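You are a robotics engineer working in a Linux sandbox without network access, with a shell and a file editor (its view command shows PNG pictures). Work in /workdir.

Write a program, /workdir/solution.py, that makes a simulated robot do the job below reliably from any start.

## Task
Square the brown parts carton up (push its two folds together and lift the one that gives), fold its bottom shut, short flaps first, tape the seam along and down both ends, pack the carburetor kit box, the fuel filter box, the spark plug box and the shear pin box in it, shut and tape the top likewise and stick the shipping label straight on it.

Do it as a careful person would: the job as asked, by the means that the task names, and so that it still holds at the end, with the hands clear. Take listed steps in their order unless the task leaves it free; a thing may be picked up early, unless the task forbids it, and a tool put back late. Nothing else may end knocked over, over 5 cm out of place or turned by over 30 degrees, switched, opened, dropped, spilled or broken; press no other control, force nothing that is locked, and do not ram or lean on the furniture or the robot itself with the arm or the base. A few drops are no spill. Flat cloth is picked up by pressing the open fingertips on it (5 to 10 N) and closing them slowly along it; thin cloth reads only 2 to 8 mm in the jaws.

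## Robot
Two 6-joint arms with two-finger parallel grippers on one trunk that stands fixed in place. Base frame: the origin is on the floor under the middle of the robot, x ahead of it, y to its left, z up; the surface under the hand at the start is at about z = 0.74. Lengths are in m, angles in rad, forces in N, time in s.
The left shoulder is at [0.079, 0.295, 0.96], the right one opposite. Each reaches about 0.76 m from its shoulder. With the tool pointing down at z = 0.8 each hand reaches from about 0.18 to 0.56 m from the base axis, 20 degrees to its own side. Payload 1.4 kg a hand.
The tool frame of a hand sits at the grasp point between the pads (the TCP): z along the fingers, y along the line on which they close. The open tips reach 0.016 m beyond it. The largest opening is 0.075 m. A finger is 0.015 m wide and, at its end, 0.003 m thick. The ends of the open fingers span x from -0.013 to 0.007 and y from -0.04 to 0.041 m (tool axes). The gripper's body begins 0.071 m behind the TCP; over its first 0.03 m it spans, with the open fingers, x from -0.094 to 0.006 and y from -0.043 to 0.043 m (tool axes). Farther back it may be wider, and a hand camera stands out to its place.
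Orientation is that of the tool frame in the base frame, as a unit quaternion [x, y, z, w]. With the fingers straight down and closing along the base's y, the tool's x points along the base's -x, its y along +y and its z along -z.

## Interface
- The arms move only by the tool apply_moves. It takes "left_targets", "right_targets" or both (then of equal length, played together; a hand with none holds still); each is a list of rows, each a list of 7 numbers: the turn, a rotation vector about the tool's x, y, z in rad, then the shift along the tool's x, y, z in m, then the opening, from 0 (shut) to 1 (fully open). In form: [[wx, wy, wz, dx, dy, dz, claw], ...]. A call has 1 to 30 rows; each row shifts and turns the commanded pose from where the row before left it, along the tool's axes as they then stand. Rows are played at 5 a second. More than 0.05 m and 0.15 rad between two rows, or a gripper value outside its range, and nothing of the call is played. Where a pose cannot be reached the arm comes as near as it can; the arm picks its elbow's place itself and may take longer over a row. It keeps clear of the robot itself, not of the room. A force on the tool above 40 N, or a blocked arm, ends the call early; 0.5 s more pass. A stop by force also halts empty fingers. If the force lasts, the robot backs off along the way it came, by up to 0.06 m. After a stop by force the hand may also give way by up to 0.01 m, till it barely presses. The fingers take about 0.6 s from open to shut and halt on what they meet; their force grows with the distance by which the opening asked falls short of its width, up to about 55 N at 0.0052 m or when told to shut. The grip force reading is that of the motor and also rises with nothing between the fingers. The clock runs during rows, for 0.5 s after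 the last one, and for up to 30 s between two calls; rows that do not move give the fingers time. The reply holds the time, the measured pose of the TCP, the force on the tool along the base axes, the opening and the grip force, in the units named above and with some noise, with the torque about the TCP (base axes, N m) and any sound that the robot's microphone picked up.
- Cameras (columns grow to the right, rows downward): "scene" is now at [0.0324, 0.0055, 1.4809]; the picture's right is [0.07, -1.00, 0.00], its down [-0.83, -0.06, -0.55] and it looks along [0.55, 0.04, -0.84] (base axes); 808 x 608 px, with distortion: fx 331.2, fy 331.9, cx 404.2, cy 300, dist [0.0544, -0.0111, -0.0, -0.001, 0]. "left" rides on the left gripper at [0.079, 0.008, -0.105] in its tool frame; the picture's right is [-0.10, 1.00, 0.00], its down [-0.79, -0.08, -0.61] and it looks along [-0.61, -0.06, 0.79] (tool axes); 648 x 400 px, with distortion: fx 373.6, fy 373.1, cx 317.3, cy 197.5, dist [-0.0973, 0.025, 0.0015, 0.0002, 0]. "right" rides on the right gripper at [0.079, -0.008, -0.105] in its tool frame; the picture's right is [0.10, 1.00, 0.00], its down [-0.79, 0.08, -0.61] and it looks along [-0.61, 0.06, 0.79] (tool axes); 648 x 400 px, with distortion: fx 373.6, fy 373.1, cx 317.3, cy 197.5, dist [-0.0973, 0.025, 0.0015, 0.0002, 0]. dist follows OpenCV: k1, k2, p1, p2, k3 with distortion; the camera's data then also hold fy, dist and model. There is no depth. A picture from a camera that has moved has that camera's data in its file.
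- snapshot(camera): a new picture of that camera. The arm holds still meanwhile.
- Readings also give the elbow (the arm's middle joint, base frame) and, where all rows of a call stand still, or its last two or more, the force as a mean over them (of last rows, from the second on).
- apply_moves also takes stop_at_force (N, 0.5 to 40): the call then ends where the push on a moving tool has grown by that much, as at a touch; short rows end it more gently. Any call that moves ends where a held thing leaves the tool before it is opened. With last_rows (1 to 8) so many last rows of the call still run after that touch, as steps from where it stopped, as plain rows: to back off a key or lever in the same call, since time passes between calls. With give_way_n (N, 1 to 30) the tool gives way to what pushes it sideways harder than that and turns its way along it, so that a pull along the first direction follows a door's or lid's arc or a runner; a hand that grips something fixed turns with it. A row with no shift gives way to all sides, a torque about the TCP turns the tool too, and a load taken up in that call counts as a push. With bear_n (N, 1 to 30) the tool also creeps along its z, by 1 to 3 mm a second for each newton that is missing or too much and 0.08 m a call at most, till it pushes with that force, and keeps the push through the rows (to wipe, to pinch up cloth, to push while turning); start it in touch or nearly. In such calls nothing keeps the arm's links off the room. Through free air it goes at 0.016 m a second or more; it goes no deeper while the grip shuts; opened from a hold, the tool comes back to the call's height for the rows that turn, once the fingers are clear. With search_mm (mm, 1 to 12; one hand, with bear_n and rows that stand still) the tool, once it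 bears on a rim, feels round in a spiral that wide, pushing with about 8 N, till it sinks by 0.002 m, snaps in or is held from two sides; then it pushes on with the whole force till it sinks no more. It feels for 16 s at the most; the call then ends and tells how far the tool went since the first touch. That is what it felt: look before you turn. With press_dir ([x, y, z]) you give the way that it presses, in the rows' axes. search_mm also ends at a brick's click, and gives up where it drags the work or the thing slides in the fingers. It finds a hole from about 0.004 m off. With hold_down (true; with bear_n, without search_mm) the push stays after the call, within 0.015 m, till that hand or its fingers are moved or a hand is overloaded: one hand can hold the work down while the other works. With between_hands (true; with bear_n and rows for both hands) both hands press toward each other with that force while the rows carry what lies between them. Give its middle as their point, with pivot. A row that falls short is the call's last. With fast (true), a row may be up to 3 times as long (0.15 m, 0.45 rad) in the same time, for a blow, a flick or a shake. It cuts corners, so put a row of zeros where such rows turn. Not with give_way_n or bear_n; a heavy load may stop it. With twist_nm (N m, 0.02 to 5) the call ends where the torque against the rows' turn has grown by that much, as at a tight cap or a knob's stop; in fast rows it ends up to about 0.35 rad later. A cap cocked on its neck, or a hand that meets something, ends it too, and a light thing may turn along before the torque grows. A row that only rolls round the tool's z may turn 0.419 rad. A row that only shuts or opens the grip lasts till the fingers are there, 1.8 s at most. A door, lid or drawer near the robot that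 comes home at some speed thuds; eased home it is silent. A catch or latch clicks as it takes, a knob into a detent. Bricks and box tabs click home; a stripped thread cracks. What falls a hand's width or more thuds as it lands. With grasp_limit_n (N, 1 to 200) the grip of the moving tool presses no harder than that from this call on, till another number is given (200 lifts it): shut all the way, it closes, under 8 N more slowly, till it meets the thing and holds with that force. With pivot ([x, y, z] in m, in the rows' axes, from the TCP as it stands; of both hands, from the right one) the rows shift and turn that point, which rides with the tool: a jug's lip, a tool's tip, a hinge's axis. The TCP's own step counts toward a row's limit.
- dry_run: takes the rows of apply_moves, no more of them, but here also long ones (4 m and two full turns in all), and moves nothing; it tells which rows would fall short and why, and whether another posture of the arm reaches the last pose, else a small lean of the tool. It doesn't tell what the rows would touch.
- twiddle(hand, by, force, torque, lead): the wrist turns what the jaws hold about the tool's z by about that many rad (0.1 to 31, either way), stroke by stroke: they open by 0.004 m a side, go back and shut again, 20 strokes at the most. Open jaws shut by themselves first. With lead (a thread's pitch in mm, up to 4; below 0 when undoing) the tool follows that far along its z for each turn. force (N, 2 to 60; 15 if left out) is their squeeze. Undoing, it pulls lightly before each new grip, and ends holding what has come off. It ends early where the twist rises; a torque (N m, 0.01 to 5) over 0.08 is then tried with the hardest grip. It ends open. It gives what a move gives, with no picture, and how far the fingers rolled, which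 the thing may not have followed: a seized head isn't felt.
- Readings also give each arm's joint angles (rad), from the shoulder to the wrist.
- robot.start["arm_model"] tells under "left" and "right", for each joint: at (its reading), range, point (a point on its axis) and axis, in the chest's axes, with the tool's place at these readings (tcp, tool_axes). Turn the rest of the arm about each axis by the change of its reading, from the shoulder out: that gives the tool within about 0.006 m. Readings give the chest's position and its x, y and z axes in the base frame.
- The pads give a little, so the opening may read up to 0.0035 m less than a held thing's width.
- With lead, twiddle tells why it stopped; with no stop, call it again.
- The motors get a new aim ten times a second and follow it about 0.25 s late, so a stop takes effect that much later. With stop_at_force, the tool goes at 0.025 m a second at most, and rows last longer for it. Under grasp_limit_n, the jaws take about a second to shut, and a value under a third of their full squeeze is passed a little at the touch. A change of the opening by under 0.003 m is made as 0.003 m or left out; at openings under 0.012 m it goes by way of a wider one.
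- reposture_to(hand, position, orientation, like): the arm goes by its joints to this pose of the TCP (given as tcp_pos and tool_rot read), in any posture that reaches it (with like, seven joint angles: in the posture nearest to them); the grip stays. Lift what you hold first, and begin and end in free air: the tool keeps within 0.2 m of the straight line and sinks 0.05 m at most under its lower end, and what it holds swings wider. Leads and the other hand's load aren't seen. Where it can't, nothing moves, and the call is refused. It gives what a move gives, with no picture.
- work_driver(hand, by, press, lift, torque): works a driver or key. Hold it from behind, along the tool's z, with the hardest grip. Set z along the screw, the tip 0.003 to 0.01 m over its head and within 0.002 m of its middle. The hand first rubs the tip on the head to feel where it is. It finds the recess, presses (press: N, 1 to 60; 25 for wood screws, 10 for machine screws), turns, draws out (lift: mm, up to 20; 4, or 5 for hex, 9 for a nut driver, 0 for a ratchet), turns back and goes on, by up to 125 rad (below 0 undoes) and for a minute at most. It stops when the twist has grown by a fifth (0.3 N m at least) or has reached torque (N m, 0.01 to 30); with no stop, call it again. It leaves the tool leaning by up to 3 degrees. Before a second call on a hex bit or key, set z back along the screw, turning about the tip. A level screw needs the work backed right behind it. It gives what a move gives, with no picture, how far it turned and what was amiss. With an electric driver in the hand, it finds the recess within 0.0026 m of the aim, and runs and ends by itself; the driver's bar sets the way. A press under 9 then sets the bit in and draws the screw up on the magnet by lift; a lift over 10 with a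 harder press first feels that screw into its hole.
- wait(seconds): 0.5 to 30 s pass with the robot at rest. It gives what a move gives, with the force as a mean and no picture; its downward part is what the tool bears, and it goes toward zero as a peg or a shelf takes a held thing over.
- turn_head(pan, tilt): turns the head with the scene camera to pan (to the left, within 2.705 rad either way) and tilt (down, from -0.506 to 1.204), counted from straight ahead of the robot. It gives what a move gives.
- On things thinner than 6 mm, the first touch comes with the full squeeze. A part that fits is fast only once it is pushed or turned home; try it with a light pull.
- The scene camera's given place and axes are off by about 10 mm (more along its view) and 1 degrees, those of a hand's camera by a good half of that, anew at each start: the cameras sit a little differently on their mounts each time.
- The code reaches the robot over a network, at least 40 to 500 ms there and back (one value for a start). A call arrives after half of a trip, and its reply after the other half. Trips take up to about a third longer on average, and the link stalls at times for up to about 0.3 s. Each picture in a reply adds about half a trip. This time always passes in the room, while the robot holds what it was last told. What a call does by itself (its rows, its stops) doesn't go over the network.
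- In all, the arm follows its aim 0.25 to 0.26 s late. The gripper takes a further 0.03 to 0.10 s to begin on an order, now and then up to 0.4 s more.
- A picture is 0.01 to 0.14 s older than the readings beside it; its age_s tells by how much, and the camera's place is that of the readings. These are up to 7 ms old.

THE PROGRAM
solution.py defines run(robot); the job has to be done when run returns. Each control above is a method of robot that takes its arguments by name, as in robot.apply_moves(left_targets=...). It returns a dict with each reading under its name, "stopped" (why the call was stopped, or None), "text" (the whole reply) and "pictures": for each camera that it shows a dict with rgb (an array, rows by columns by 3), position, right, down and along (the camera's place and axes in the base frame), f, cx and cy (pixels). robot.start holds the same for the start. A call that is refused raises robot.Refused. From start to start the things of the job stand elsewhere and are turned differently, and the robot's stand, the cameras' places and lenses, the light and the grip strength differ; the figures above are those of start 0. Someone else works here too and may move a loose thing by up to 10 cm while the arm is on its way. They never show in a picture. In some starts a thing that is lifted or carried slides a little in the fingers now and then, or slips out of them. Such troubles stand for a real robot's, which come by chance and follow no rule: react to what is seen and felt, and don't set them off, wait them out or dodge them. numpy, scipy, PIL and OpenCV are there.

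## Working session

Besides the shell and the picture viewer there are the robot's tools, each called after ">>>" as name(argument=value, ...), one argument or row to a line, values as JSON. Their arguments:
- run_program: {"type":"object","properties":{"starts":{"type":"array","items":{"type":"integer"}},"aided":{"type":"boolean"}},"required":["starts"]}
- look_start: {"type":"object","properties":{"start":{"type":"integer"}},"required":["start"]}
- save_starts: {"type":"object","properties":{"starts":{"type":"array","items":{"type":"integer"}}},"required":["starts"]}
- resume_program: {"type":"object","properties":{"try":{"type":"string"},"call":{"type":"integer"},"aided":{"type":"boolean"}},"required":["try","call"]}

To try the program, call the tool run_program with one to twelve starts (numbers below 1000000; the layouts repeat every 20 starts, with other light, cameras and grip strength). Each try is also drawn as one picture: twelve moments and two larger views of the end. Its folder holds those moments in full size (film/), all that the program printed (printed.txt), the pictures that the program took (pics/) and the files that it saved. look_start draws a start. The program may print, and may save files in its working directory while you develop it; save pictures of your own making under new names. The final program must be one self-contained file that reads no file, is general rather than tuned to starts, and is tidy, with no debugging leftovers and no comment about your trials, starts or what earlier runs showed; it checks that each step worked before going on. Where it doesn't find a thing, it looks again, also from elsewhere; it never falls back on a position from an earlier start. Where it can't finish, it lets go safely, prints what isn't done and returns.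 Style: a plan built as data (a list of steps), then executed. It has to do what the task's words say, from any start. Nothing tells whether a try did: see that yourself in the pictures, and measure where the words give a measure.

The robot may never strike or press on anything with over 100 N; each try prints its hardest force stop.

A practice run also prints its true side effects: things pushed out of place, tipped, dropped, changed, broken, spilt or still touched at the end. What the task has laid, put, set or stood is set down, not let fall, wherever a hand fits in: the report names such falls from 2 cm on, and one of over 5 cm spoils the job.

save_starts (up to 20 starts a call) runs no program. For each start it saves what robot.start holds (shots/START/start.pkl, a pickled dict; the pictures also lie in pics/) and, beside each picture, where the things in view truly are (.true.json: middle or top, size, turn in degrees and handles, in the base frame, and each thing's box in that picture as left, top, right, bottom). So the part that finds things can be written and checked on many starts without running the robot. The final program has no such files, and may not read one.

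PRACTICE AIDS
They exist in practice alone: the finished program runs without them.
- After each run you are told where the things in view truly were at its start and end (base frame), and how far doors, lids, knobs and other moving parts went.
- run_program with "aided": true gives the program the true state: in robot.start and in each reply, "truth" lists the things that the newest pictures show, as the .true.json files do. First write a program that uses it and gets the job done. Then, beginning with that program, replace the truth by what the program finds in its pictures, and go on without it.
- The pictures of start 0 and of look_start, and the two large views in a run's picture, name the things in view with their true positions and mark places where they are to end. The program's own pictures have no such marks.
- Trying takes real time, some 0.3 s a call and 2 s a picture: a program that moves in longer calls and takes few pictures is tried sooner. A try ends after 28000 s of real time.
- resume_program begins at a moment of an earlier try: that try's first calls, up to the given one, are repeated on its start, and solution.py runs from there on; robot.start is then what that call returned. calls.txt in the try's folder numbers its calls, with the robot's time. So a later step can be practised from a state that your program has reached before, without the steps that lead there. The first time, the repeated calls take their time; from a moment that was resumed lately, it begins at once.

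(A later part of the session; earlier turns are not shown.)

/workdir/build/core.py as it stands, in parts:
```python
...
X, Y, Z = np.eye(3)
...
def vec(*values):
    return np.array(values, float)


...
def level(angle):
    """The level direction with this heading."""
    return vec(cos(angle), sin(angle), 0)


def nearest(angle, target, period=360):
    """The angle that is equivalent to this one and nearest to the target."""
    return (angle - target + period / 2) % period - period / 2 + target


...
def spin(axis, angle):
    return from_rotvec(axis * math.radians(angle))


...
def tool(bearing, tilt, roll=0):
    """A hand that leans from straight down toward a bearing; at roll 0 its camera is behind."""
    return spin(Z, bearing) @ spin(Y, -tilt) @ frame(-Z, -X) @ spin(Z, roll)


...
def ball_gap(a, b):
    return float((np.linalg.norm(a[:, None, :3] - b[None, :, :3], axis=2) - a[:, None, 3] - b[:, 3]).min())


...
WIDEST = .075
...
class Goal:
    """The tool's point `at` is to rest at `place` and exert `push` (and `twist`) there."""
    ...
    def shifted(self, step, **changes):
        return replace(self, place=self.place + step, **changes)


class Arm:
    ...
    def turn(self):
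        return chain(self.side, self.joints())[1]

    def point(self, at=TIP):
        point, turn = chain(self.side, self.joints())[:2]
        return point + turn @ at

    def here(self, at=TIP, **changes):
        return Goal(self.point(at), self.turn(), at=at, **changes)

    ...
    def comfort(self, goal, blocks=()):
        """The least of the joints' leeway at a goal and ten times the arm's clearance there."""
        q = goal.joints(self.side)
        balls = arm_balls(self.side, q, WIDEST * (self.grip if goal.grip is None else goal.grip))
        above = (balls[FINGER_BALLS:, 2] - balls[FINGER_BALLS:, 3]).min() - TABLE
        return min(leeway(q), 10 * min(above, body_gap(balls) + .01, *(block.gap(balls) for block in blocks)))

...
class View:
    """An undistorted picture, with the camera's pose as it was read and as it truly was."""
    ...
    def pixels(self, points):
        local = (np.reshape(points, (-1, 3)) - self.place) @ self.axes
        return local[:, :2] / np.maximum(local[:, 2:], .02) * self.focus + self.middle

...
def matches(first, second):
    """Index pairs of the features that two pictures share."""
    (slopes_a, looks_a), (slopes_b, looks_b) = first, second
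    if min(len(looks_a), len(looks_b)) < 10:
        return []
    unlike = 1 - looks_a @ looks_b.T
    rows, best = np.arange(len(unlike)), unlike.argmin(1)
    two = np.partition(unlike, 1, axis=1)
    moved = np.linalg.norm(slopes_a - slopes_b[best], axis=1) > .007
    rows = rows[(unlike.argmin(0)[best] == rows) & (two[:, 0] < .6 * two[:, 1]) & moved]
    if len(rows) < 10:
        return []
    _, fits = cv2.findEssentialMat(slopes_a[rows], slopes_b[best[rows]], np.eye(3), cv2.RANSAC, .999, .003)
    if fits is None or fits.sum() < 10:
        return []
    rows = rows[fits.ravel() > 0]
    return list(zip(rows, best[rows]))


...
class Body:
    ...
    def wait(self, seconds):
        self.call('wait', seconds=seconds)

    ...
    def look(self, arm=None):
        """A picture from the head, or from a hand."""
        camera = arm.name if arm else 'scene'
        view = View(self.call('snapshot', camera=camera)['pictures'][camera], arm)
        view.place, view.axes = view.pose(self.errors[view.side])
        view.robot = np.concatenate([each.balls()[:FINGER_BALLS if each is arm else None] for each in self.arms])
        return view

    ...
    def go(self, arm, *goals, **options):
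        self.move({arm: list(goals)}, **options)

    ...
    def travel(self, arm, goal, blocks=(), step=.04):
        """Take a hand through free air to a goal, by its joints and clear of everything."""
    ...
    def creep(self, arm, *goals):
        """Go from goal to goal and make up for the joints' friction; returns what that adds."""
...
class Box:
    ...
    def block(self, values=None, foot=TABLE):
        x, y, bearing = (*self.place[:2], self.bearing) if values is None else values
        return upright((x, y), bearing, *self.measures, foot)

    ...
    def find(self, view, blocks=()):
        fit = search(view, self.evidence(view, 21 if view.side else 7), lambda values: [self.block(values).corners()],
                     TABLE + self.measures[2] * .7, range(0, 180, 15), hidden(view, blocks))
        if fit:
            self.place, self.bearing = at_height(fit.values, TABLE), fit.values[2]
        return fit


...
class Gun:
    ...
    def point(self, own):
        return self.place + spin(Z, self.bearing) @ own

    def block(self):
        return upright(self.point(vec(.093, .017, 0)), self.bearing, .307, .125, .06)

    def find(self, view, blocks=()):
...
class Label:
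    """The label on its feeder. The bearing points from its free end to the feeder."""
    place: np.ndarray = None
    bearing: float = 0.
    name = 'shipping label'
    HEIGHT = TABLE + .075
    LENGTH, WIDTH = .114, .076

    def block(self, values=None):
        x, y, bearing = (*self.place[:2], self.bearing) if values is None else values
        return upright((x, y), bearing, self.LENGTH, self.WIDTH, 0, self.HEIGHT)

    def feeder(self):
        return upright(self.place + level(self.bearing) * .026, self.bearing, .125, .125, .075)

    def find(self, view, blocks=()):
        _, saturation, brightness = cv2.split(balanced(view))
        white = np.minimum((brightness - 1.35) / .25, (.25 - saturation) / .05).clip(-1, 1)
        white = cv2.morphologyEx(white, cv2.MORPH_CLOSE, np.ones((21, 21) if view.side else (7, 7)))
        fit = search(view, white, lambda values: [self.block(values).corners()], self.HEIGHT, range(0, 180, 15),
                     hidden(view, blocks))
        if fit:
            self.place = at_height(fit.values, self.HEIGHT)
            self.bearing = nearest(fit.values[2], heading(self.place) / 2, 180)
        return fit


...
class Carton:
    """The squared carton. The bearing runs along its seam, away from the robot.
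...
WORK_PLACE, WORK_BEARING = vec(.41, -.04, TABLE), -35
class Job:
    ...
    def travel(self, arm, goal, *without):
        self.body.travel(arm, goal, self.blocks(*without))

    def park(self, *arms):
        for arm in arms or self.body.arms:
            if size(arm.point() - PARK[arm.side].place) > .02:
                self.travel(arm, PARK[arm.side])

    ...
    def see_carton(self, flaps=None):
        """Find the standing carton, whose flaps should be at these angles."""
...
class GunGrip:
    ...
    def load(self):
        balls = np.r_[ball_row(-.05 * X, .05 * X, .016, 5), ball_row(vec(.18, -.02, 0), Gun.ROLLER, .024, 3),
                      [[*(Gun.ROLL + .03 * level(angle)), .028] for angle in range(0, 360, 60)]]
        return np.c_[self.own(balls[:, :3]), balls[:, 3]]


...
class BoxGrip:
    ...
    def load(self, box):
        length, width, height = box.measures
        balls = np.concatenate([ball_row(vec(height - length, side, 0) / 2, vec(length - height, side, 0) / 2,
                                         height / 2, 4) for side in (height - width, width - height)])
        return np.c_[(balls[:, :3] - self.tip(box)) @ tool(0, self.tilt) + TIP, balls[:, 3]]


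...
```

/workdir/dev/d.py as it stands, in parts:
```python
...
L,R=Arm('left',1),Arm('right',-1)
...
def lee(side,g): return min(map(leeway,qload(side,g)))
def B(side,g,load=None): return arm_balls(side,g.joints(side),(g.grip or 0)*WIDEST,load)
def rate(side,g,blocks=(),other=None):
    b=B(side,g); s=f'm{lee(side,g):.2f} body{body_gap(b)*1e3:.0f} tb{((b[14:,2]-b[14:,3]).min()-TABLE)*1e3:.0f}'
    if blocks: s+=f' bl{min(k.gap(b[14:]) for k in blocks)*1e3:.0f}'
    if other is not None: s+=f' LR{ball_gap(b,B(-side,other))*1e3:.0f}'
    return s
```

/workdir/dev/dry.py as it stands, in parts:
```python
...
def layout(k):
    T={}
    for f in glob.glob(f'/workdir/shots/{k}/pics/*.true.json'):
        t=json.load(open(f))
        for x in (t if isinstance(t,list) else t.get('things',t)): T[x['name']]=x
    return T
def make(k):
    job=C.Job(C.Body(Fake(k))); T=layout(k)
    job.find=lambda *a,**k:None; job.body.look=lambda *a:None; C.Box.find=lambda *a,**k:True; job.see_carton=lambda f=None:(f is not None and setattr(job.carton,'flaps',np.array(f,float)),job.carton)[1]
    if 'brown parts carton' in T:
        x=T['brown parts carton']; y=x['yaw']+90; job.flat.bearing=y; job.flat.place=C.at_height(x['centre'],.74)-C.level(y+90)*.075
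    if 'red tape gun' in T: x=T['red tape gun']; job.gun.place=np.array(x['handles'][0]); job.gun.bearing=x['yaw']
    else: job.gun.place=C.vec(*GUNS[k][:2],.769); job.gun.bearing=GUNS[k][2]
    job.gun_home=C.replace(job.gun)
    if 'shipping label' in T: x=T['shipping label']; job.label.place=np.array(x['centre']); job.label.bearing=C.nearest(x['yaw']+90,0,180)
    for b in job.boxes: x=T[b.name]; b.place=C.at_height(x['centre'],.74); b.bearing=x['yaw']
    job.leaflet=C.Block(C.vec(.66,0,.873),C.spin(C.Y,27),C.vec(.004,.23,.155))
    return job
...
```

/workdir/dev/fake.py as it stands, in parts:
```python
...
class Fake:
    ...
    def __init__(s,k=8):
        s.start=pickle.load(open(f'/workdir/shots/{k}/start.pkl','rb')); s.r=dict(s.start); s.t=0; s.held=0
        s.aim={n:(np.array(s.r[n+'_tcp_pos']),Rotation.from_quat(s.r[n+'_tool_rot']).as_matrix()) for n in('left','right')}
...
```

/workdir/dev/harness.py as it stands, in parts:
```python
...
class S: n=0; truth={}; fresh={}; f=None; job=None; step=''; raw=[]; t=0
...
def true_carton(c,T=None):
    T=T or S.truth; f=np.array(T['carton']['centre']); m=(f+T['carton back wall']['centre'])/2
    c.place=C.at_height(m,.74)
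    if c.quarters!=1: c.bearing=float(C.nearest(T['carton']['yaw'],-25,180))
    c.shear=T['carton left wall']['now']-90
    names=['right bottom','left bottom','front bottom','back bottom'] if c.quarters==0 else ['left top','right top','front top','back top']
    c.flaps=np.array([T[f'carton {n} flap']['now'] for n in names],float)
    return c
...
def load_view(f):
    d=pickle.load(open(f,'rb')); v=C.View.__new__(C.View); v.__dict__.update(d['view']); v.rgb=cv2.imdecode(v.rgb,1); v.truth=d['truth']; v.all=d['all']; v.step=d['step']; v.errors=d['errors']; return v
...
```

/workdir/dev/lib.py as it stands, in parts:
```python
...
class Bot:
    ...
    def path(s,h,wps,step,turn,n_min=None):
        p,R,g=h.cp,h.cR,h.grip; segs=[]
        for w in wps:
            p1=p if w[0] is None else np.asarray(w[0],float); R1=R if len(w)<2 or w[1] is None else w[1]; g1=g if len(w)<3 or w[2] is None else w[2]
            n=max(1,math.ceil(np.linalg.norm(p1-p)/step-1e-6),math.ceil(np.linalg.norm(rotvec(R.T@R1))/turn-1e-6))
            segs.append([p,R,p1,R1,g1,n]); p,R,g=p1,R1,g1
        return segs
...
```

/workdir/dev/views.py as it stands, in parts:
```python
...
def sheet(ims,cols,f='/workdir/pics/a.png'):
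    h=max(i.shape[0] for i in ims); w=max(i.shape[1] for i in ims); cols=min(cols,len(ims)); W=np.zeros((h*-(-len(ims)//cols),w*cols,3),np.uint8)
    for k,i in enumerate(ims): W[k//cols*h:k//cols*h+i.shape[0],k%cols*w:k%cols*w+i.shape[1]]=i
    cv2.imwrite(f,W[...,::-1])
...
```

View /workdir/runs/070_start8/film.png

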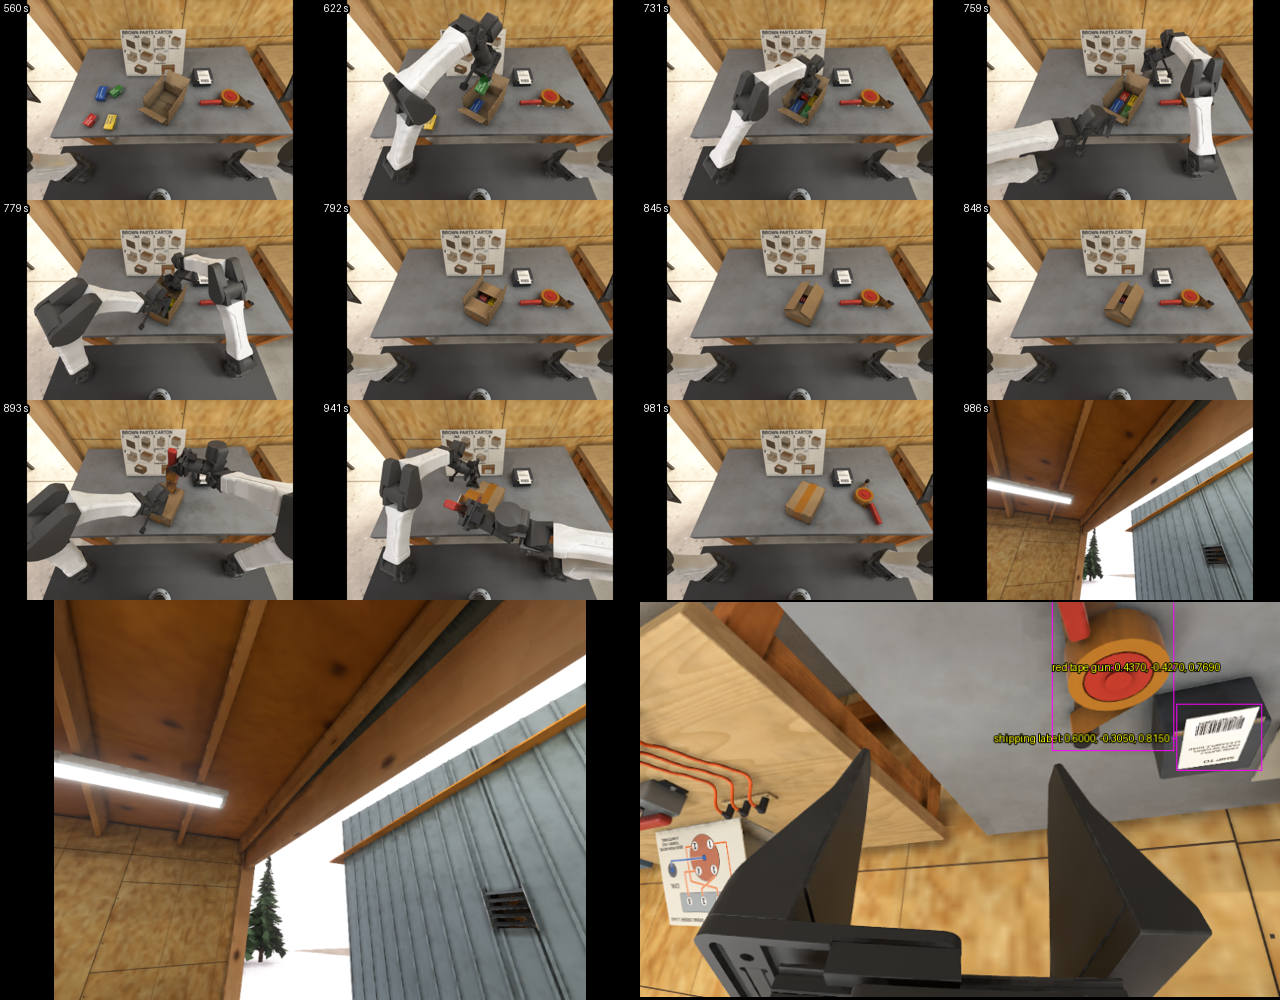

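```bash
cd /workdir; cat runs/070_start8/marks.txt | cut -c1-22; ls runs/070_start8/v*.pkl | tail -8 | xargs -n1 basename | tr '\n' ' '; cat > /tmp/a.py <<'E'
import harness as H, views as V, cv2, glob, numpy as np
v=H.load_view(sorted(glob.glob('/workdir/runs/070_start8/v*scene.pkl'))[-2])
a=cv2.resize(v.rgb[190:390,370:630],None,fx=3,fy=3,interpolation=cv2.INTER_CUBIC)
ims=[a]
import core as C
# survey views of the feeder
for f in sorted(glob.glob('/workdir/runs/063_start8/v*right.pkl')):
    w=H.load_view(f); p=w.pixels([.59,-.3,.8])[0]; d=(C.vec(.59,-.3,.8)-w.place)@w.axes[:,2]
    if 30<p[0]<620 and 30<p[1]<370 and d>0:
        r=int(.11/d*373); M=np.array([[200/r,0,200-p[0]*200/r],[0,200/r,200-p[1]*200/r]]); ims.append(V.tag(cv2.warpAffine(w.rgb,M,(400,400),flags=cv2.INTER_CUBIC),f[-14:]))
print(len(ims)); V.sheet([a,np.concatenate(ims[1:3],1)[:, :780]] ,2)
E
dev/py /tmp/a.py
```

```text
ck21_509.pkl 792.1 0.2
ck22_545.pkl 846.8 0.2
ck23_553.pkl 858.0 0.2
ck24_607.pkl 941.7 0.4
ck25_615.pkl 962.8 0.2
ck26_628.pkl 982.8 0.2
v557_scene.pkl v575_scene.pkl v585_scene.pkl v606_scene.pkl v614_scene.pkl v616_scene.pkl v627_scene.pkl v629_scene.pkl 2
```

View /workdir/pics/a.png

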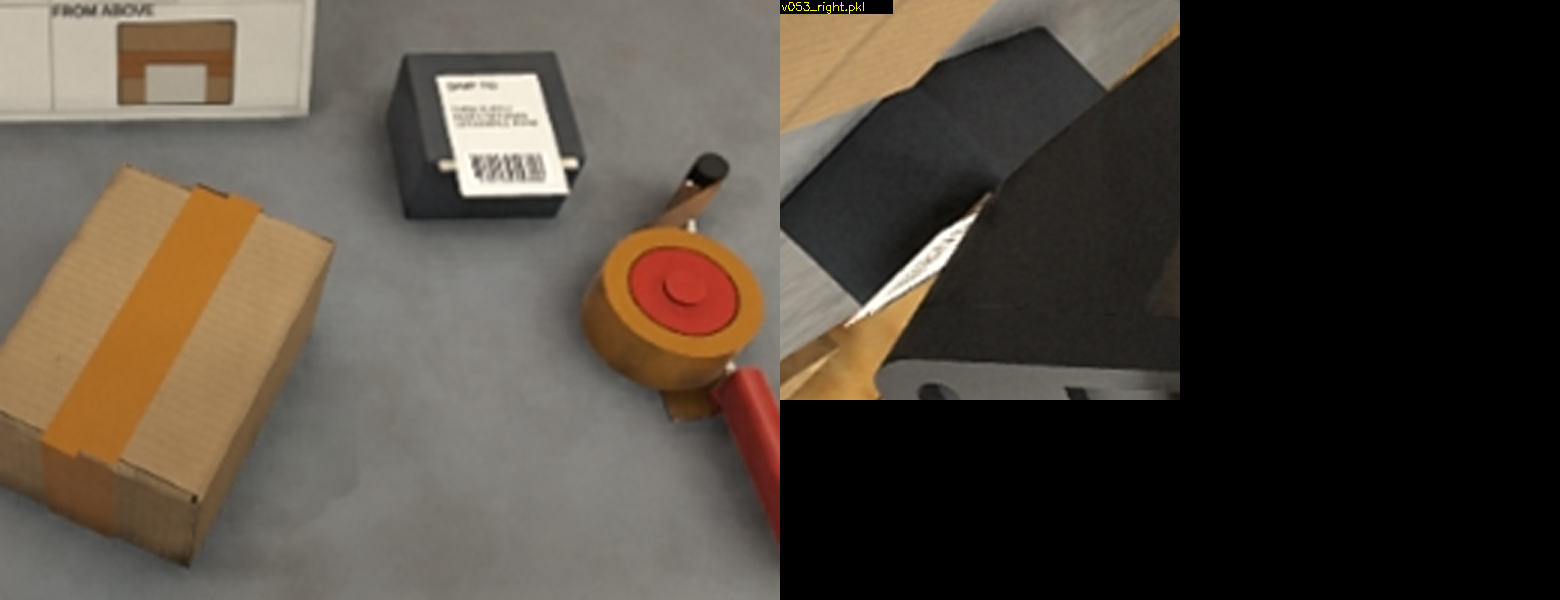

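```bash
cd /workdir; ls runs | grep 062 | tr '\n' ' '; cat > /tmp/a.py <<'E'
import dry, core as C, numpy as np, pickle, glob, harness as H
from core import *
for k in range(20):
    T=dry.layout(k); x=T.get('shipping label'); g=T.get('red tape gun'); l=T.get('carton leaflet')
    if not x:
        r=pickle.load(open(f'/workdir/shots/{k}/start.pkl','rb')); v=View(r['pictures']['scene']); L=Label(); f=L.find(v); print(k,'vis',f and (L.place.round(2),round(L.bearing)))
    else: print(k,x['centre'],round(nearest(x['yaw']+90,0,180)),g and (g['handles'][0],g['yaw']),l and (l['centre'],l['yaw']))
E
dev/py /tmp/a.py; cat dev/d.py
```

```text
062_start0 062_start1 062_start10 062_start12 062_start14 062_start2 062_start4 062_start5 062_start6 062_start7 0 [0.621, -0.263, 0.815] 15 ([0.284, -0.381, 0.769], -5.0) None
1 [0.65, -0.305, 0.815] 0 ([0.396, -0.462, 0.769], 2.0) None
2 [0.666, -0.315, 0.815] -5 ([0.339, -0.424, 0.769], -2.0) None
3 [0.514, -0.214, 0.815] -15 None None
4 vis None
5 [0.6, -0.355, 0.815] 0 ([0.346, -0.512, 0.769], 2.0) None
6 [0.223, -0.471, 0.815] -57 None ([0.614, -0.409, 0.873], -137.0)
7 [0.706, -0.412, 0.815] 21 None None
8 [0.6, -0.305, 0.815] 0 None None
9 [0.609, -0.359, 0.815] -3 None None
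10 [0.565, -0.389, 0.815] 10 ([0.233, -0.426, 0.769], -6.0) None
11 [0.595, -0.313, 0.815] -10 ([0.286, -0.391, 0.769], 2.0) None
12 [0.392, -0.353, 0.815] -1 None None
13 [0.55, -0.255, 0.815] 0 None None
14 [0.518, -0.277, 0.815] 11 None ([0.656, 0.142, 0.873], -93.0)
15 [0.598, -0.238, 0.815] -1 None None
16 [0.5, -0.305, 0.815] 0 None None
17 [0.501, -0.236, 0.815] -6 None None
18 [0.698, -0.182, 0.815] -20 ([0.344, -0.333, 0.769], -23.0) None
19 [0.589, -0.34, 0.815] 10 ([0.273, -0.458, 0.769], 2.0) None
"""design helpers on the new model"""
import sys; sys.path[:0]=['/workdir/build','/workdir/dev']
from core import *
import itertools
np.set_printoptions(precision=3,suppress=True,linewidth=200)
L,R=Arm('left',1),Arm('right',-1)
def qload(side,g):
    q=g.joints(side); j,h=chain(side,q)[2:]; t=np.cross(h,g.place-j)@g.push+h@g.twist
    return q,q+t/STIFFNESS+FLEX*(t-weight_torque(side,q))
def lee(side,g): return min(map(leeway,qload(side,g)))
def B(side,g,load=None): return arm_balls(side,g.joints(side),(g.grip or 0)*WIDEST,load)
def rate(side,g,blocks=(),other=None):
    b=B(side,g); s=f'm{lee(side,g):.2f} body{body_gap(b)*1e3:.0f} tb{((b[14:,2]-b[14:,3]).min()-TABLE)*1e3:.0f}'
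    if blocks: s+=f' bl{min(k.gap(b[14:]) for k in blocks)*1e3:.0f}'
    if other is not None: s+=f' LR{ball_gap(b,B(-side,other))*1e3:.0f}'
    return s
```

```bash
cd /workdir; cat > /tmp/a.py <<'E'
import dry
from d import *
LAB={0:(.621,-.263,15),2:(.666,-.315,-5),3:(.514,-.214,-15),6:(.223,-.471,-57),7:(.706,-.412,21),8:(.6,-.305,0),10:(.565,-.389,10),12:(.392,-.353,-1),16:(.5,-.305,0),17:(.501,-.236,-6),18:(.698,-.182,-20)}
def grip(place,b,beta,tilt,roll):
    tip=place+spin(Z,b)@vec(-.057+.018,-.028*np.clip(beta/35,-1,1),0)
    return Goal(tip,tool(b+beta,tilt,roll),.3)
car=Carton(WORK_PLACE,-30,np.full(4,90.),2)
for k,(x,y,b) in LAB.items():
    job=dry.make(k); lab=Label(vec(x,y,.815),b); bl=[job.gun.block(),car.block()]
    out=[]
    for tilt in (40,50,60,70):
        best=max((min(R.comfort(grip(lab.place+Z*dz-level(b)*back,b,beta,tilt,roll),bl) for dz,back in((0,0),(0,.04),(.06,.0)))-1e-3*abs(beta),beta,roll) for beta in range(-60,61,15) for roll in(-90,90))
        c0=[min(R.comfort(grip(lab.place+Z*dz-level(b)*back,b,0,tilt,roll),bl) for dz,back in((0,0),(0,.04),(.06,.0))) for roll in (-90,90)]
        out.append(f't{tilt}: {c0[0]:5.2f} {c0[1]:5.2f} best {best[0]:.2f} b{best[1]} r{best[2]}')
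    print(k,' | '.join(out))
print('place')
for c,cb in (((.41,-.04),-30),((.42,0),0),((.45,-.04),0),((.45,-.06),20)):
  car=Carton(vec(*c,.74),cb,np.full(4,90.),2)
  for side in (-1,1):
    out=[]
    for beta in (-30,0,30,45):
      for tilt in (45,60):
        out.append(f'b{beta}t{tilt} '+'/'.join(f'{R.comfort(grip(car.point(0,.03*side,.005),cb,beta,tilt,roll),[]):.2f}' for roll in(-90,90)))
    print(c,cb,side,' '.join(out))
E
dev/py /tmp/a.py
```

```text
0 t40:  0.30  0.21 best 0.30 b0 r-90 | t50:  0.29  0.13 best 0.29 b0 r-90 | t60:  0.23  0.05 best 0.23 b0 r-90 | t70:  0.11 -0.03 best 0.11 b0 r-90
2 t40:  0.40  0.26 best 0.62 b-30 r-90 | t50:  0.40  0.19 best 0.49 b-45 r-90 | t60:  0.39  0.12 best 0.39 b0 r-90 | t70:  0.39  0.00 best 0.39 b0 r-90
3 t40: -0.16 -0.01 best 0.32 b15 r90 | t50: -0.28  0.02 best 0.24 b15 r90 | t60: -0.40  0.08 best 0.18 b30 r-90 | t70: -0.42 -0.11 best -0.03 b60 r-90
6 t40: -0.04 -0.28 best 0.41 b-45 r-90 | t50: -0.14 -1.00 best 0.39 b-45 r-90 | t60: -0.20 -1.61 best 0.23 b-60 r-90 | t70: -0.23 -2.01 best 0.08 b-60 r-90
7 t40: -0.06  0.20 best 0.73 b-45 r-90 | t50: -0.01  0.20 best 0.76 b-60 r-90 | t60:  0.07  0.12 best 0.77 b-60 r-90 | t70:  0.18 -0.00 best 0.59 b-60 r-90
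8 t40:  0.48  0.37 best 0.48 b0 r-90 | t50:  0.46  0.26 best 0.46 b0 r-90 | t60:  0.45  0.13 best 0.45 b0 r-90 | t70:  0.17  0.00 best 0.17 b0 r-90
10 t40:  0.04  0.04 best 0.04 b0 r90 | t50:  0.02  0.02 best 0.02 b0 r90 | t60: -0.01 -0.01 best -0.01 b0 r-90 | t70: -0.04 -0.04 best -0.04 b0 r90
12 t40:  0.00  0.12 best 0.57 b-60 r-90 | t50: -0.17 -0.02 best 0.44 b-60 r-90 | t60: -1.28 -0.12 best 0.23 b-60 r-90 | t70: -2.74 -0.75 best -0.00 b-30 r-90
16 t40:  0.41  0.37 best 0.41 b0 r-90 | t50:  0.26  0.26 best 0.38 b-15 r-90 | t60:  0.16  0.13 best 0.28 b-15 r-90 | t70: -0.28 -0.26 best 0.04 b-30 r-90
17 t40: -0.00  0.28 best 0.28 b0 r90 | t50:  0.02  0.26 best 0.26 b15 r-90 | t60:  0.03  0.13 best 0.17 b15 r-90 | t70: -0.00 -0.27 best -0.00 b0 r-90
18 t40:  0.23 -0.05 best 0.45 b60 r90 | t50:  0.07 -0.01 best 0.28 b60 r90 | t60: -0.02  0.07 best 0.14 b60 r90 | t70: -0.25 -0.12 best 0.08 b60 r90
place
(0.41, -0.04) -30 -1 b-30t45 -0.38/-0.40 b-30t60 -0.56/-0.20 b0t45 0.65/-1.06 b0t60 0.49/-0.94 b30t45 0.83/-0.21 b30t60 0.64/-0.13 b45t45 0.62/0.15 b45t60 0.42/0.17
(0.41, -0.04) -30 1 b-30t45 -0.55/-0.40 b-30t60 -0.76/-0.63 b0t45 0.46/-1.06 b0t60 0.44/-0.96 b30t45 0.88/-0.24 b30t60 0.65/-0.15 b45t45 0.87/0.10 b45t60 0.67/0.17
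(0.42, 0) 0 -1 b-30t45 0.51/-1.07 b-30t60 0.48/-0.94 b0t45 0.89/-0.21 b0t60 0.66/-0.12 b30t45 0.61/0.47 b30t60 0.39/0.31 b45t45 0.46/0.60 b45t60 0.30/0.38
(0.42, 0) 0 1 b-30t45 0.15/-0.99 b-30t60 0.03/-0.82 b0t45 0.86/-0.32 b0t60 0.62/-0.23 b30t45 0.82/0.35 b30t60 0.60/0.38 b45t45 0.56/0.62 b45t60 0.48/0.49
(0.45, -0.04) 0 -1 b-30t45 0.69/-0.89 b-30t60 0.49/-0.97 b0t45 0.94/-0.05 b0t60 0.75/0.04 b30t45 0.57/0.57 b30t60 0.35/0.34 b45t45 0.32/0.67 b45t60 0.30/0.46
(0.45, -0.04) 0 1 b-30t45 0.42/-1.02 b-30t60 0.43/-1.03 b0t45 0.91/-0.18 b0t60 0.69/-0.08 b30t45 0.71/0.46 b30t60 0.53/0.45 b45t45 0.44/0.73 b45t60 0.44/0.53
(0.45, -0.06) 20 -1 b-30t45 0.87/-0.25 b-30t60 0.64/-0.17 b0t45 0.65/0.44 b0t60 0.44/0.34 b30t45 0.13/0.80 b30t60 0.20/0.60 b45t45 -0.21/0.88 b45t60 -0.13/0.65
(0.45, -0.06) 20 1 b-30t45 0.82/-0.44 b-30t60 0.57/-0.37 b0t45 0.78/0.29 b0t60 0.56/0.33 b30t45 0.30/0.75 b30t60 0.34/0.54 b45t45 -0.02/0.93 b45t60 0.06/0.74
```

```bash
cd /workdir; cat > dev/x_label.py <<'E'
import harness as H, core as C, numpy as np
from core import *
note=H.note
def lab():
    t=H.S.truth['shipping label']; return np.array(t['centre']),t['yaw'],t.get('tilt'),'' if 'shipping label' in H.S.fresh else 'stale'
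def pick(job):
    body,label=job.body,job.label; left,right=body.arms
    job.see_carton(); job.find(label)
    ahead=level(label.bearing); turn=tool(label.bearing,50,-90); low=-np.sign(turn[2,1])
    edge=label.place-ahead*.057
    def under(along,up,gap): return Goal(edge+ahead*along+Z*up,turn,gap/WIDEST,at=vec(0,low*gap/2,.016))
    job.travel(left,Goal(vec(.43,-.07,.91),tool(-55,25),1))
    job.travel(right,under(-.04,.02,.034))
    body.wait(.5); v=body.look(right); seen=replace(label); f=seen.find(v); note('relook',f and (seen.place-label.place,seen.bearing-label.bearing,f.quality,f.seen),lab())
    trim=body.creep(right,under(-.025,-.005,.034),under(-.012,-.013,.034),under(0,-.013,.034),under(.008,-.013,.034),under(.016,-.013,.034))
    body.look(right); body.look(left); note(lab())
    body.go(right,*[under(.016,up,gap).shifted(trim) for up,gap in((-.008,.026),(-.003,.018),(0,.01),(.002,0),(.002,0),(.002,0))])
    body.look(right); body.look(left); note(lab())
    for along,up in((.012,.015),(0,.03),(-.02,.05),(-.04,.08)):
        body.go(right,under(along,up,0).shifted(trim),step=.008); body.look(left); note(lab())
    body.look(right)
E
cat > solution.py <<'E'
import sys; sys.path.insert(0,'/workdir/dev')
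import harness, x_label as X, core as C
def run(robot): harness.run(robot,plan=C.PLAN+[('pick',X.pick)])
E
```

```text
(no output)
```

>>> resume_program(
  try="070_start8",
  call=628,
  aided=true,
)

```text
start 8: the program ran to its end; ended at 1010 s after 28 calls; force stops 0; side effects: parcel label is still touched; picture: runs/071_start8/film.png
truly, at the start (base frame, m): brown parts carton middle [0.43, 0.015, 0.742], turned -90.0 degrees; carburetor kit box middle [0.516, 0.378, 0.757], turned -5.0 degrees; brown parts carton inside top [0.383, 0.015, 0.818], turned -90.0 degrees; fuel filter box middle [0.53, 0.284, 0.761], turned -42.0 degrees; spark plug box middle [0.313, 0.286, 0.753], turned 172.0 degrees; shear pin box middle [0.327, 0.404, 0.755], turned -26.0 degrees; shipping label middle [0.6, -0.305, 0.815], turned -90.0 degrees; brown parts carton back bottom flap middle [0.339, -0.135, 0.751], turned to 0.0 degrees (shut 90.0, open 0.0); brown parts carton front bottom flap middle [0.339, 0.015, 0.742], turned to 0.0 degrees (shut 90.0, open 0.0); brown parts carton left bottom flap middle [0.343, 0.045, 0.748], turned to 0.0 degrees (shut 90.0, open 0.0); brown parts carton back wall middle [0.43, -0.135, 0.751], turned to 178.0 degrees (shut 90.0, open 0.0); brown parts carton left wall middle [0.43, 0.045, 0.748], turned to 2.0 degrees (shut 90.0, open 0.0); brown parts carton left top flap middle [0.517, 0.045, 0.748], turned to 0.0 degrees (shut 90.0, open 0.0); brown parts carton back top flap middle [0.521, -0.135, 0.751], turned to 0.0 degrees (shut 90.0, open 0.0); brown parts carton front top flap middle [0.521, 0.015, 0.742], turned to 0.0 degrees (shut 90.0, open 0.0)
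truly, at the end (base frame, m): brown parts carton middle [0.457, 0.025, 0.795], turned -29.0 degrees; shipping label middle [0.525, -0.308, 0.866], turned -88.0 degrees; brown parts carton back top flap middle [0.407, -0.078, 0.848], turned to 90.3 degrees (shut 90.0, open 0.0); brown parts carton right top flap middle [0.483, -0.077, 0.844], turned to 90.0 degrees (shut 90.0, open 0.0); brown parts carton front top flap middle [0.439, -0.008, 0.848], turned to 90.3 degrees (shut 90.0, open 0.0); brown parts carton back wall middle [0.388, -0.112, 0.795], turned to 92.1 degrees (shut 90.0, open 0.0); brown parts carton right wall middle [0.517, -0.094, 0.795], turned to 87.9 degrees (shut 90.0, open 0.0); red tape gun middle [0.437, -0.427, 0.769], turned 5.0 degrees; label feeder middle [0.626, -0.305, 0.777], turned -90.0 degrees; brown parts carton back bottom flap middle [0.407, -0.078, 0.742], turned to 90.0 degrees (shut 90.0, open 0.0); carton leaflet middle [0.779, 0.03, 0.873], turned -90.0 degrees
truly, parts that move: brown parts carton back bottom flap turns from 90 (shut) to 0 (open) degrees: 0 at the start, 0 to 90 on the way, 90 at the end; brown parts carton front bottom flap turns from 90 (shut) to 0 (open) degrees: 0 at the start, 0 to 90.2 on the way, 90 at the end; brown parts carton left bottom flap turns from 90 (shut) to 0 (open) degrees: 0 at the start, 0 to 89.9 on the way, 89.7 at the end; brown parts carton back wall turns from 90 (shut) to 0 (open) degrees: 178 at the start, 91.8 to 178 on the way, 92.1 at the end; brown parts carton left wall turns from 90 (shut) to 0 (open) degrees: 2 at the start, 2 to 88.2 on the way, 87.9 at the end; brown parts carton left top flap turns from 90 (shut) to 0 (open) degrees: 0 at the start, -43.5 to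 135.3 on the way, 90 at the end; brown parts carton back top flap turns from 90 (shut) to 0 (open) degrees: 0 at the start, 0 to 90.3 on the way, 90.3 at the end; brown parts carton front top flap turns from 90 (shut) to 0 (open) degrees: 0 at the start, 0 to 90.3 on the way, 90.3 at the end
done
```

```bash
cd /workdir; dev/lg 071 26 26 170 | cut -c1-170; cat > dev/zoom.py <<'E'
"""zoom.py cols px radius x,y,z|label files... : crops round a world point -> pics/a.png"""
import sys,os,harness as H, views as V, cv2, numpy as np
cols,px,rad,where=int(sys.argv[1]),int(sys.argv[2]),float(sys.argv[3]),sys.argv[4]; ims=[]
for f in sys.argv[5:]:
    w=H.load_view(f); P=np.array(w.all['shipping label']['centre']) if where=='label' else np.array(where.split(','),float)
    p=w.pixels(P)[0]; d=(P-w.place)@w.axes[:,2]; k=px/2/(rad/d*w.focus[0])
    M=np.array([[k,0,px/2-p[0]*k],[0,k,px*.375-p[1]*k]]); ims.append(V.tag(cv2.warpAffine(w.rgb,M,(px,px*3//4),flags=cv2.INTER_CUBIC),f.split('/')[-2][:3]+' '+os.path.basename(f)[1:-4]))
V.sheet(ims,cols)
E
cat dev/py; dev/py dev/zoom.py 4 360 .11 label $(ls runs/071_start8/v*{left,right}.pkl | sort)
```

```text
### 071_start8
== 26 pick (call 628, t 983)
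#629 look scene >carton [412,-35] -27.7 1.5 [88.9,89.8,97.8,90.8] 96 (err [-11,8] 1 true 90,90,90,90)
#630 look scene >find shipping label ([588,-291,815] 408m 94 100)
#631 L 427,-65,913 e-3,5,2 o75 | C[422,-44,795]y-29t90 btf90 ftf90 ltf90 lw88 rtf90
#632 R 502,-295,851 e0,-3,3 o34
#634 look right | bbf90 >relook None ([600,-305,815] -90.0 0 )
#635 R 511,-295,822 e-5,-3,-2 o34 >miss [6,3,1]
#636 R 529,-293,818 e-4,-3,2 o34 >miss [0,1,-3]
#637 R 543,-290,818 e-3,-2,3 o34 >miss [-1,-1,-2]
#638 R 550,-290,817 e-3,-1,3 o34 >miss [-1,-1,-2]
#639 R 557,-290,813 e-4,0,0 o34 >miss [1,-1,3]
#640 look right | bbf0
#641 look left >([600,-305,815] -90.0 0 )
#642 R 554,-291,821 e3,-1,5 o0
#643 look right
#644 look left >([599,-305,827] -89.0 1 )
#645 R 546,-292,824 e0,-1,-5 o0
#646 look left >([591,-306,829] -89.0 3 )
#647 R 534,-291,838 e1,-1,-5 o0
#648 look left >([578,-307,836] -89.0 20 )
#649 R 515,-292,860 e1,-1,-3 o0
#650 look left >([554,-307,847] -88.0 34 )
#651 R 496,-293,891 e2,-2,-3 o0
#652 look left >([526,-308,866] -88.0 50 )
#653 look right | bbf90
#655 look scene
END done t 1010 real 40
#!/bin/bash
# py [file] : python with dev on the path (stdin if no file)
PYTHONPATH=/workdir/dev:/workdir/build:$PYTHONPATH exec python3 "${@:--}"
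```

View /workdir/pics/a.png

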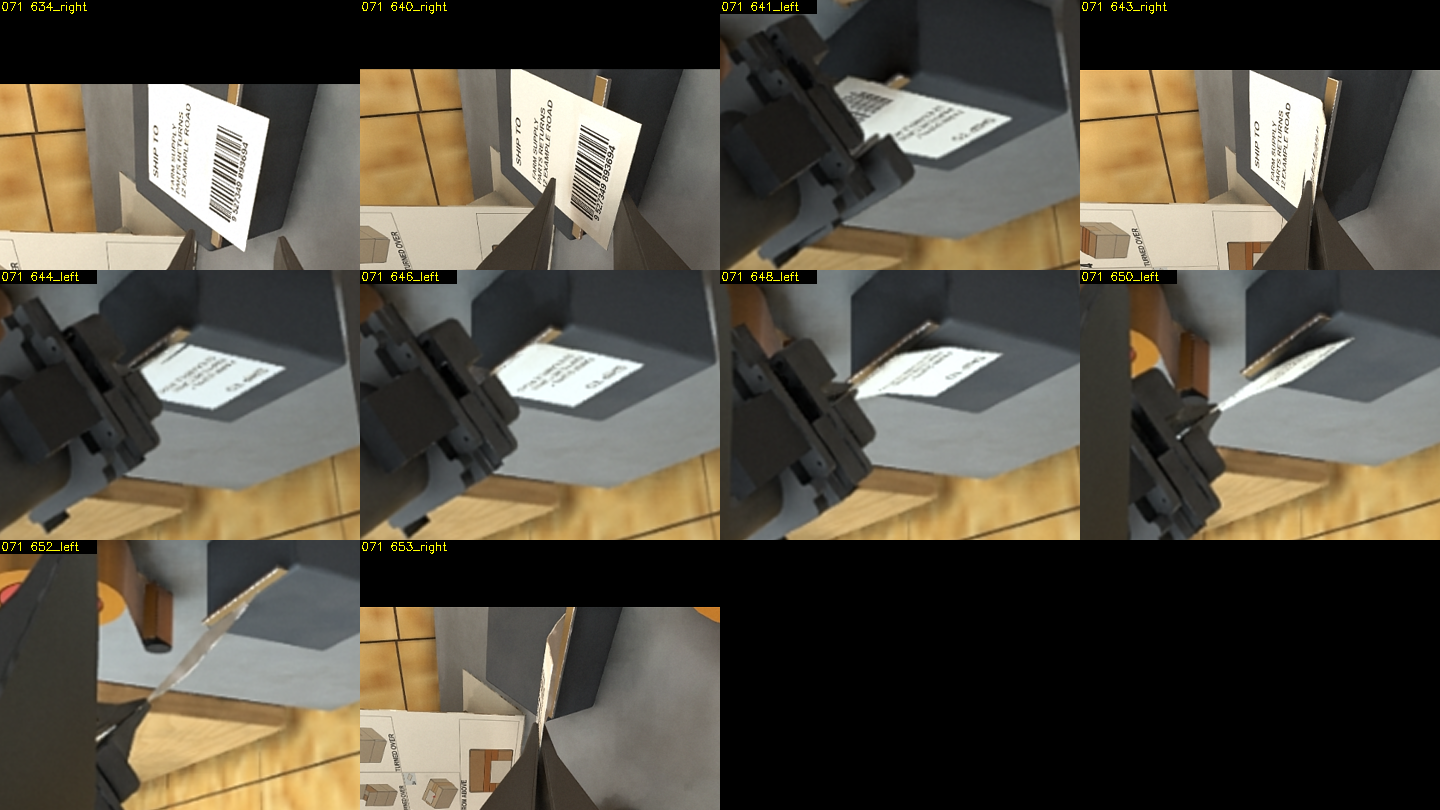

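```bash
cd /workdir; cat > /tmp/a.py <<'E'
from d import *
car=Carton(WORK_PLACE,-30,np.full(4,90.),2)
for side in (1,-1):
  for tilt in (60,68):
    r=Goal(car.point(-.041,.03*side,.005),tool(-30,tilt,-90),0); print(side,tilt,rate(-1,r,[car.block()]))
    for a in (.0,.03):
      out=[]
      for b in (-50,-70,-90):
        for t,roll in ((35,0),(45,0),(40,-60),(40,60)):
            g=Goal(car.point(a,.03*side,0),tool(-30+b,t,roll),.5,-6*Z); out.append((min(lee(1,g),10*ball_gap(B(1,g),B(-1,r))),b,t,roll,rate(1,g,(),r)))
      print('  ',a,*[f'{o[1:]}' for o in sorted(out)[::-1][:2]])
E
dev/py /tmp/a.py
```

```text
1 60 m0.43 body94 tb126 bl24
   0.0 (-90, 45, 0, 'm0.34 body229 tb128 LR8') (-90, 35, 0, 'm0.35 body225 tb155 LR7')
   0.03 (-70, 35, 0, 'm0.61 body224 tb155 LR34') (-70, 45, 0, 'm0.77 body228 tb128 LR32')
1 68 m0.35 body78 tb112 bl17
   0.0 (-90, 45, 0, 'm0.34 body229 tb128 LR9') (-90, 35, 0, 'm0.35 body225 tb155 LR8')
   0.03 (-70, 35, 0, 'm0.61 body224 tb155 LR35') (-70, 45, 0, 'm0.77 body228 tb128 LR33')
-1 60 m0.49 body74 tb126 bl24
   0.0 (-90, 40, -60, 'm0.28 body215 tb160 LR16') (-90, 45, 0, 'm0.48 body210 tb128 LR8')
   0.03 (-70, 35, 0, 'm0.67 body212 tb155 LR34') (-70, 45, 0, 'm0.85 body218 tb128 LR32')
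-1 68 m0.36 body56 tb112 bl17
   0.0 (-90, 40, -60, 'm0.28 body215 tb160 LR24') (-90, 45, 0, 'm0.48 body210 tb128 LR9')
   0.03 (-70, 35, 0, 'm0.67 body212 tb155 LR35') (-90, 45, 0, 'm0.33 body220 tb128 LR37')
```

```bash
cd /workdir; cat > dev/x_label.py <<'E'
import harness as H, core as C, numpy as np
from core import *
note=H.note
def lab(job=None):
    t=H.S.truth['shipping label']; c=H.true_carton(replace(job.carton))
    return (np.array(t['centre'])-c.point(0,0,0))@spin(Z,c.bearing),round(nearest(t['yaw']+90-c.bearing,0,180)),t.get('tilt'),'' if 'shipping label' in H.S.fresh else 'stale'
def pick(job): pass
def lay(job):
    body,carton=job.body,job.carton; left,right=body.arms
    job.park(left)
    def held(along,up,tilt=66,gap=0): return Goal(carton.point(along,.03,up),tool(carton.bearing,tilt,-90),gap/WIDEST)
    body.go(right,right.here().shifted(Z*.06))
    job.travel(right,held(-.025,.1))
    body.go(right,held(-.025,.075)); body.wait(.5); body.look(); body.look(right); note(lab(job))
    for up in (.06,.05,.04,.03,.02,.01,.005):
        body.go(right,held(.057-math.sqrt(.097**2-min(up,.05)**2),up),step=.01); body.look(); note(lab(job))
    body.look(right)
    press=Goal(carton.point(.035,.03,0),tool(carton.bearing-70,38),.4)
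    job.travel(left,press.shifted(Z*.05)); body.go(left,press.shifted(Z*.01),replace(press,push=-6*Z),step=.01); body.look(); note(lab(job))
    body.go(right,*[held(-.04,.009,66,.01)]*3); body.look(right)
    for along,up in ((-.048,.01),(-.058,.012),(-.07,.016),(-.09,.03)):
        body.go(right,held(along,up,66,.01),step=.006); body.look(right); note(lab(job))
    job.park(right)
    body.go(left,press,press.shifted(Z*.04)); job.park(left); body.look(); note(lab(job))
def dab(job):
    body,carton=job.body,job.carton; left,right=body.arms
    def press(along): return Goal(carton.point(along,.03,0),tool(carton.bearing,30),.55)
    job.travel(left,press(.048).shifted(Z*.04))
    for along in (.048,.029,.01,-.01,-.029,-.048):
        body.go(left,press(along).shifted(Z*.012),press(along),replace(press(along),push=-7*Z),replace(press(along),push=-7*Z),press(along),press(along).shifted(Z*.012),step=.015)
    body.look(left); job.park(left); body.look(); note(lab(job))
E
cat > solution.py <<'E'
import sys; sys.path.insert(0,'/workdir/dev')
import harness, x_label as X, core as C
def run(robot): harness.run(robot,plan=C.PLAN+[('pick',X.pick),('lay',X.lay),('dab',X.dab)])
E
cat runs/071_start8/marks.txt | cut -c1-20
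```

```text
ck27_654.pkl 1007.4 
```

>>> resume_program(
  try="071_start8",
  call=654,
  aided=true,
)

```text
start 8: the program ran to its end; ended at 1042 s after 36 calls; force stops 0; side effects: parcel label is still touched; picture: runs/072_start8/film.png
truly, at the start (base frame, m): brown parts carton middle [0.43, 0.015, 0.742], turned -90.0 degrees; carburetor kit box middle [0.516, 0.378, 0.757], turned -5.0 degrees; brown parts carton inside top [0.383, 0.015, 0.818], turned -90.0 degrees; fuel filter box middle [0.53, 0.284, 0.761], turned -42.0 degrees; spark plug box middle [0.313, 0.286, 0.753], turned 172.0 degrees; shear pin box middle [0.327, 0.404, 0.755], turned -26.0 degrees; shipping label middle [0.6, -0.305, 0.815], turned -90.0 degrees; brown parts carton back bottom flap middle [0.339, -0.135, 0.751], turned to 0.0 degrees (shut 90.0, open 0.0); brown parts carton front bottom flap middle [0.339, 0.015, 0.742], turned to 0.0 degrees (shut 90.0, open 0.0); brown parts carton left bottom flap middle [0.343, 0.045, 0.748], turned to 0.0 degrees (shut 90.0, open 0.0); brown parts carton back wall middle [0.43, -0.135, 0.751], turned to 178.0 degrees (shut 90.0, open 0.0); brown parts carton left wall middle [0.43, 0.045, 0.748], turned to 2.0 degrees (shut 90.0, open 0.0); brown parts carton left top flap middle [0.517, 0.045, 0.748], turned to 0.0 degrees (shut 90.0, open 0.0); brown parts carton back top flap middle [0.521, -0.135, 0.751], turned to 0.0 degrees (shut 90.0, open 0.0); brown parts carton front top flap middle [0.521, 0.015, 0.742], turned to 0.0 degrees (shut 90.0, open 0.0)
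truly, at the end (base frame, m): shipping label middle [0.432, -0.02, 0.85], turned -117.0 degrees; brown parts carton front top flap middle [0.438, -0.008, 0.848], turned to 90.3 degrees (shut 90.0, open 0.0); brown parts carton left top flap middle [0.362, -0.009, 0.844], turned to 90.0 degrees (shut 90.0, open 0.0); brown parts carton back top flap middle [0.406, -0.078, 0.848], turned to 90.2 degrees (shut 90.0, open 0.0); brown parts carton left wall middle [0.328, 0.008, 0.795], turned to 87.9 degrees (shut 90.0, open 0.0); brown parts carton right wall middle [0.516, -0.094, 0.795], turned to 87.9 degrees (shut 90.0, open 0.0); carton leaflet middle [0.779, 0.03, 0.873], turned -90.0 degrees
truly, parts that move: brown parts carton back bottom flap turns from 90 (shut) to 0 (open) degrees: 0 at the start, 0 to 0 on the way, 0 at the end; brown parts carton front bottom flap turns from 90 (shut) to 0 (open) degrees: 0 at the start, 0 to 0 on the way, 0 at the end; brown parts carton left bottom flap turns from 90 (shut) to 0 (open) degrees: 0 at the start, 0 to 0 on the way, 0 at the end; brown parts carton back wall turns from 90 (shut) to 0 (open) degrees: 178 at the start, 92.1 to 178 on the way, 92.1 at the end; brown parts carton left wall turns from 90 (shut) to 0 (open) degrees: 2 at the start, 2 to 87.9 on the way, 87.9 at the end; brown parts carton left top flap turns from 90 (shut) to 0 (open) degrees: 0 at the start, 0 to 90 on the way, 90 at the end; brown parts carton back top flap turns from 90 (shut) to 0 (open) degrees: 0 at the start, 0 to 90.3 on the way, 90.2 at the end; brown parts carton front top flap turns from 90 (shut) to 0 (open) degrees: 0 at the start, 0 to 90.3 on the way, 90.3 at the end
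FAIL 27 lay: Trouble('a move ended early (right hand out of reach, approached as far as the arm can)')
```

```bash
cd /workdir; dev/lg 072 27 28 210 | cut -c1-210; dev/py dev/zoom.py 4 360 .13 .42,-.02,.87 $(ls runs/072_start8/v*.pkl | sort | sed -n '1p;2p;4p;6p;9p;10p;11p;12p;13p;14p;15p;16p')
```

```text
### 072_start8
== 27 lay (call 654, t 1007)
#655 L 263,505,1031 e3,5,1 o75
#656 R 494,-295,944 e-2,-2,-7 o0
#657 R 404,0,954 e0,-2,1 o0
#658 R 403,2,932 e0,0,4 o0
#660 look scene
#661 look right >([2,24,60] 2 39 )
#662 R 403,3,916 e0,0,3 o0
#663 look scene >([2,24,44] 2 39 )
#664 R 404,3,905 e1,0,2 o0
#665 look scene >([2,24,33] 2 39 )
#666 R 400,3,895 e2,-1,1 o0
#667 look scene | C[457,25,795]y-29t90 >([4,23,26] 1 33 )
#668 R 397,6,882 e3,-1,-1 o0
#669 look scene | C[422,-44,795]y-29t90 >([3,24,20] 2 25 )
#670 R 394,9,875 e2,0,3 o0
#671 look scene >([0,26,17] 2 21 )
#672 R 394,10,866 e3,0,3 o0
#673 look scene >([1,26,12] 2 15 )
#674 R 393,8,860 e3,0,2 o0
#675 look scene >([0,26,9] 2 12 )
#676 look right
#677 L 455,-22,907 e-2,3,3 o30
#678 L 451,-20,854 e6,-9,28 o30
#679 look scene >([0,26,8] 2 10 )
#680 R 393,8,857 e3,-1,-4 o10
#681 look right
#682 R 386,11,863 e2,-2,0 o10
#683 look right >([0,26,7] 2 0 )
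#684 R 377,14,865 e3,-3,0 o10
#685 look right >([-1,25,5] 2 0 )
#686 R 367,21,870 e3,-2,1 o10
#687 look right >([-3,25,-3] 2 0 )
#688 R 354,30,881 e7,-3,-2 o10 right hand out of reach, approached as far as the arm can: row 5 (row 5: the arm would meet the other arm; short by 0.004 m and 0.0 rad)
FAIL 27 lay: Trouble('a move ended early (right hand out of reach, approached as far as the arm can)')
@ play:584 < move:601 < go:604 < lay:22 < carry_out:1897
#689 look scene
END FAIL 27 lay: Trouble('a move ended early (right hand out of reach, approached as far as the arm can)') t 1042 real 73
```

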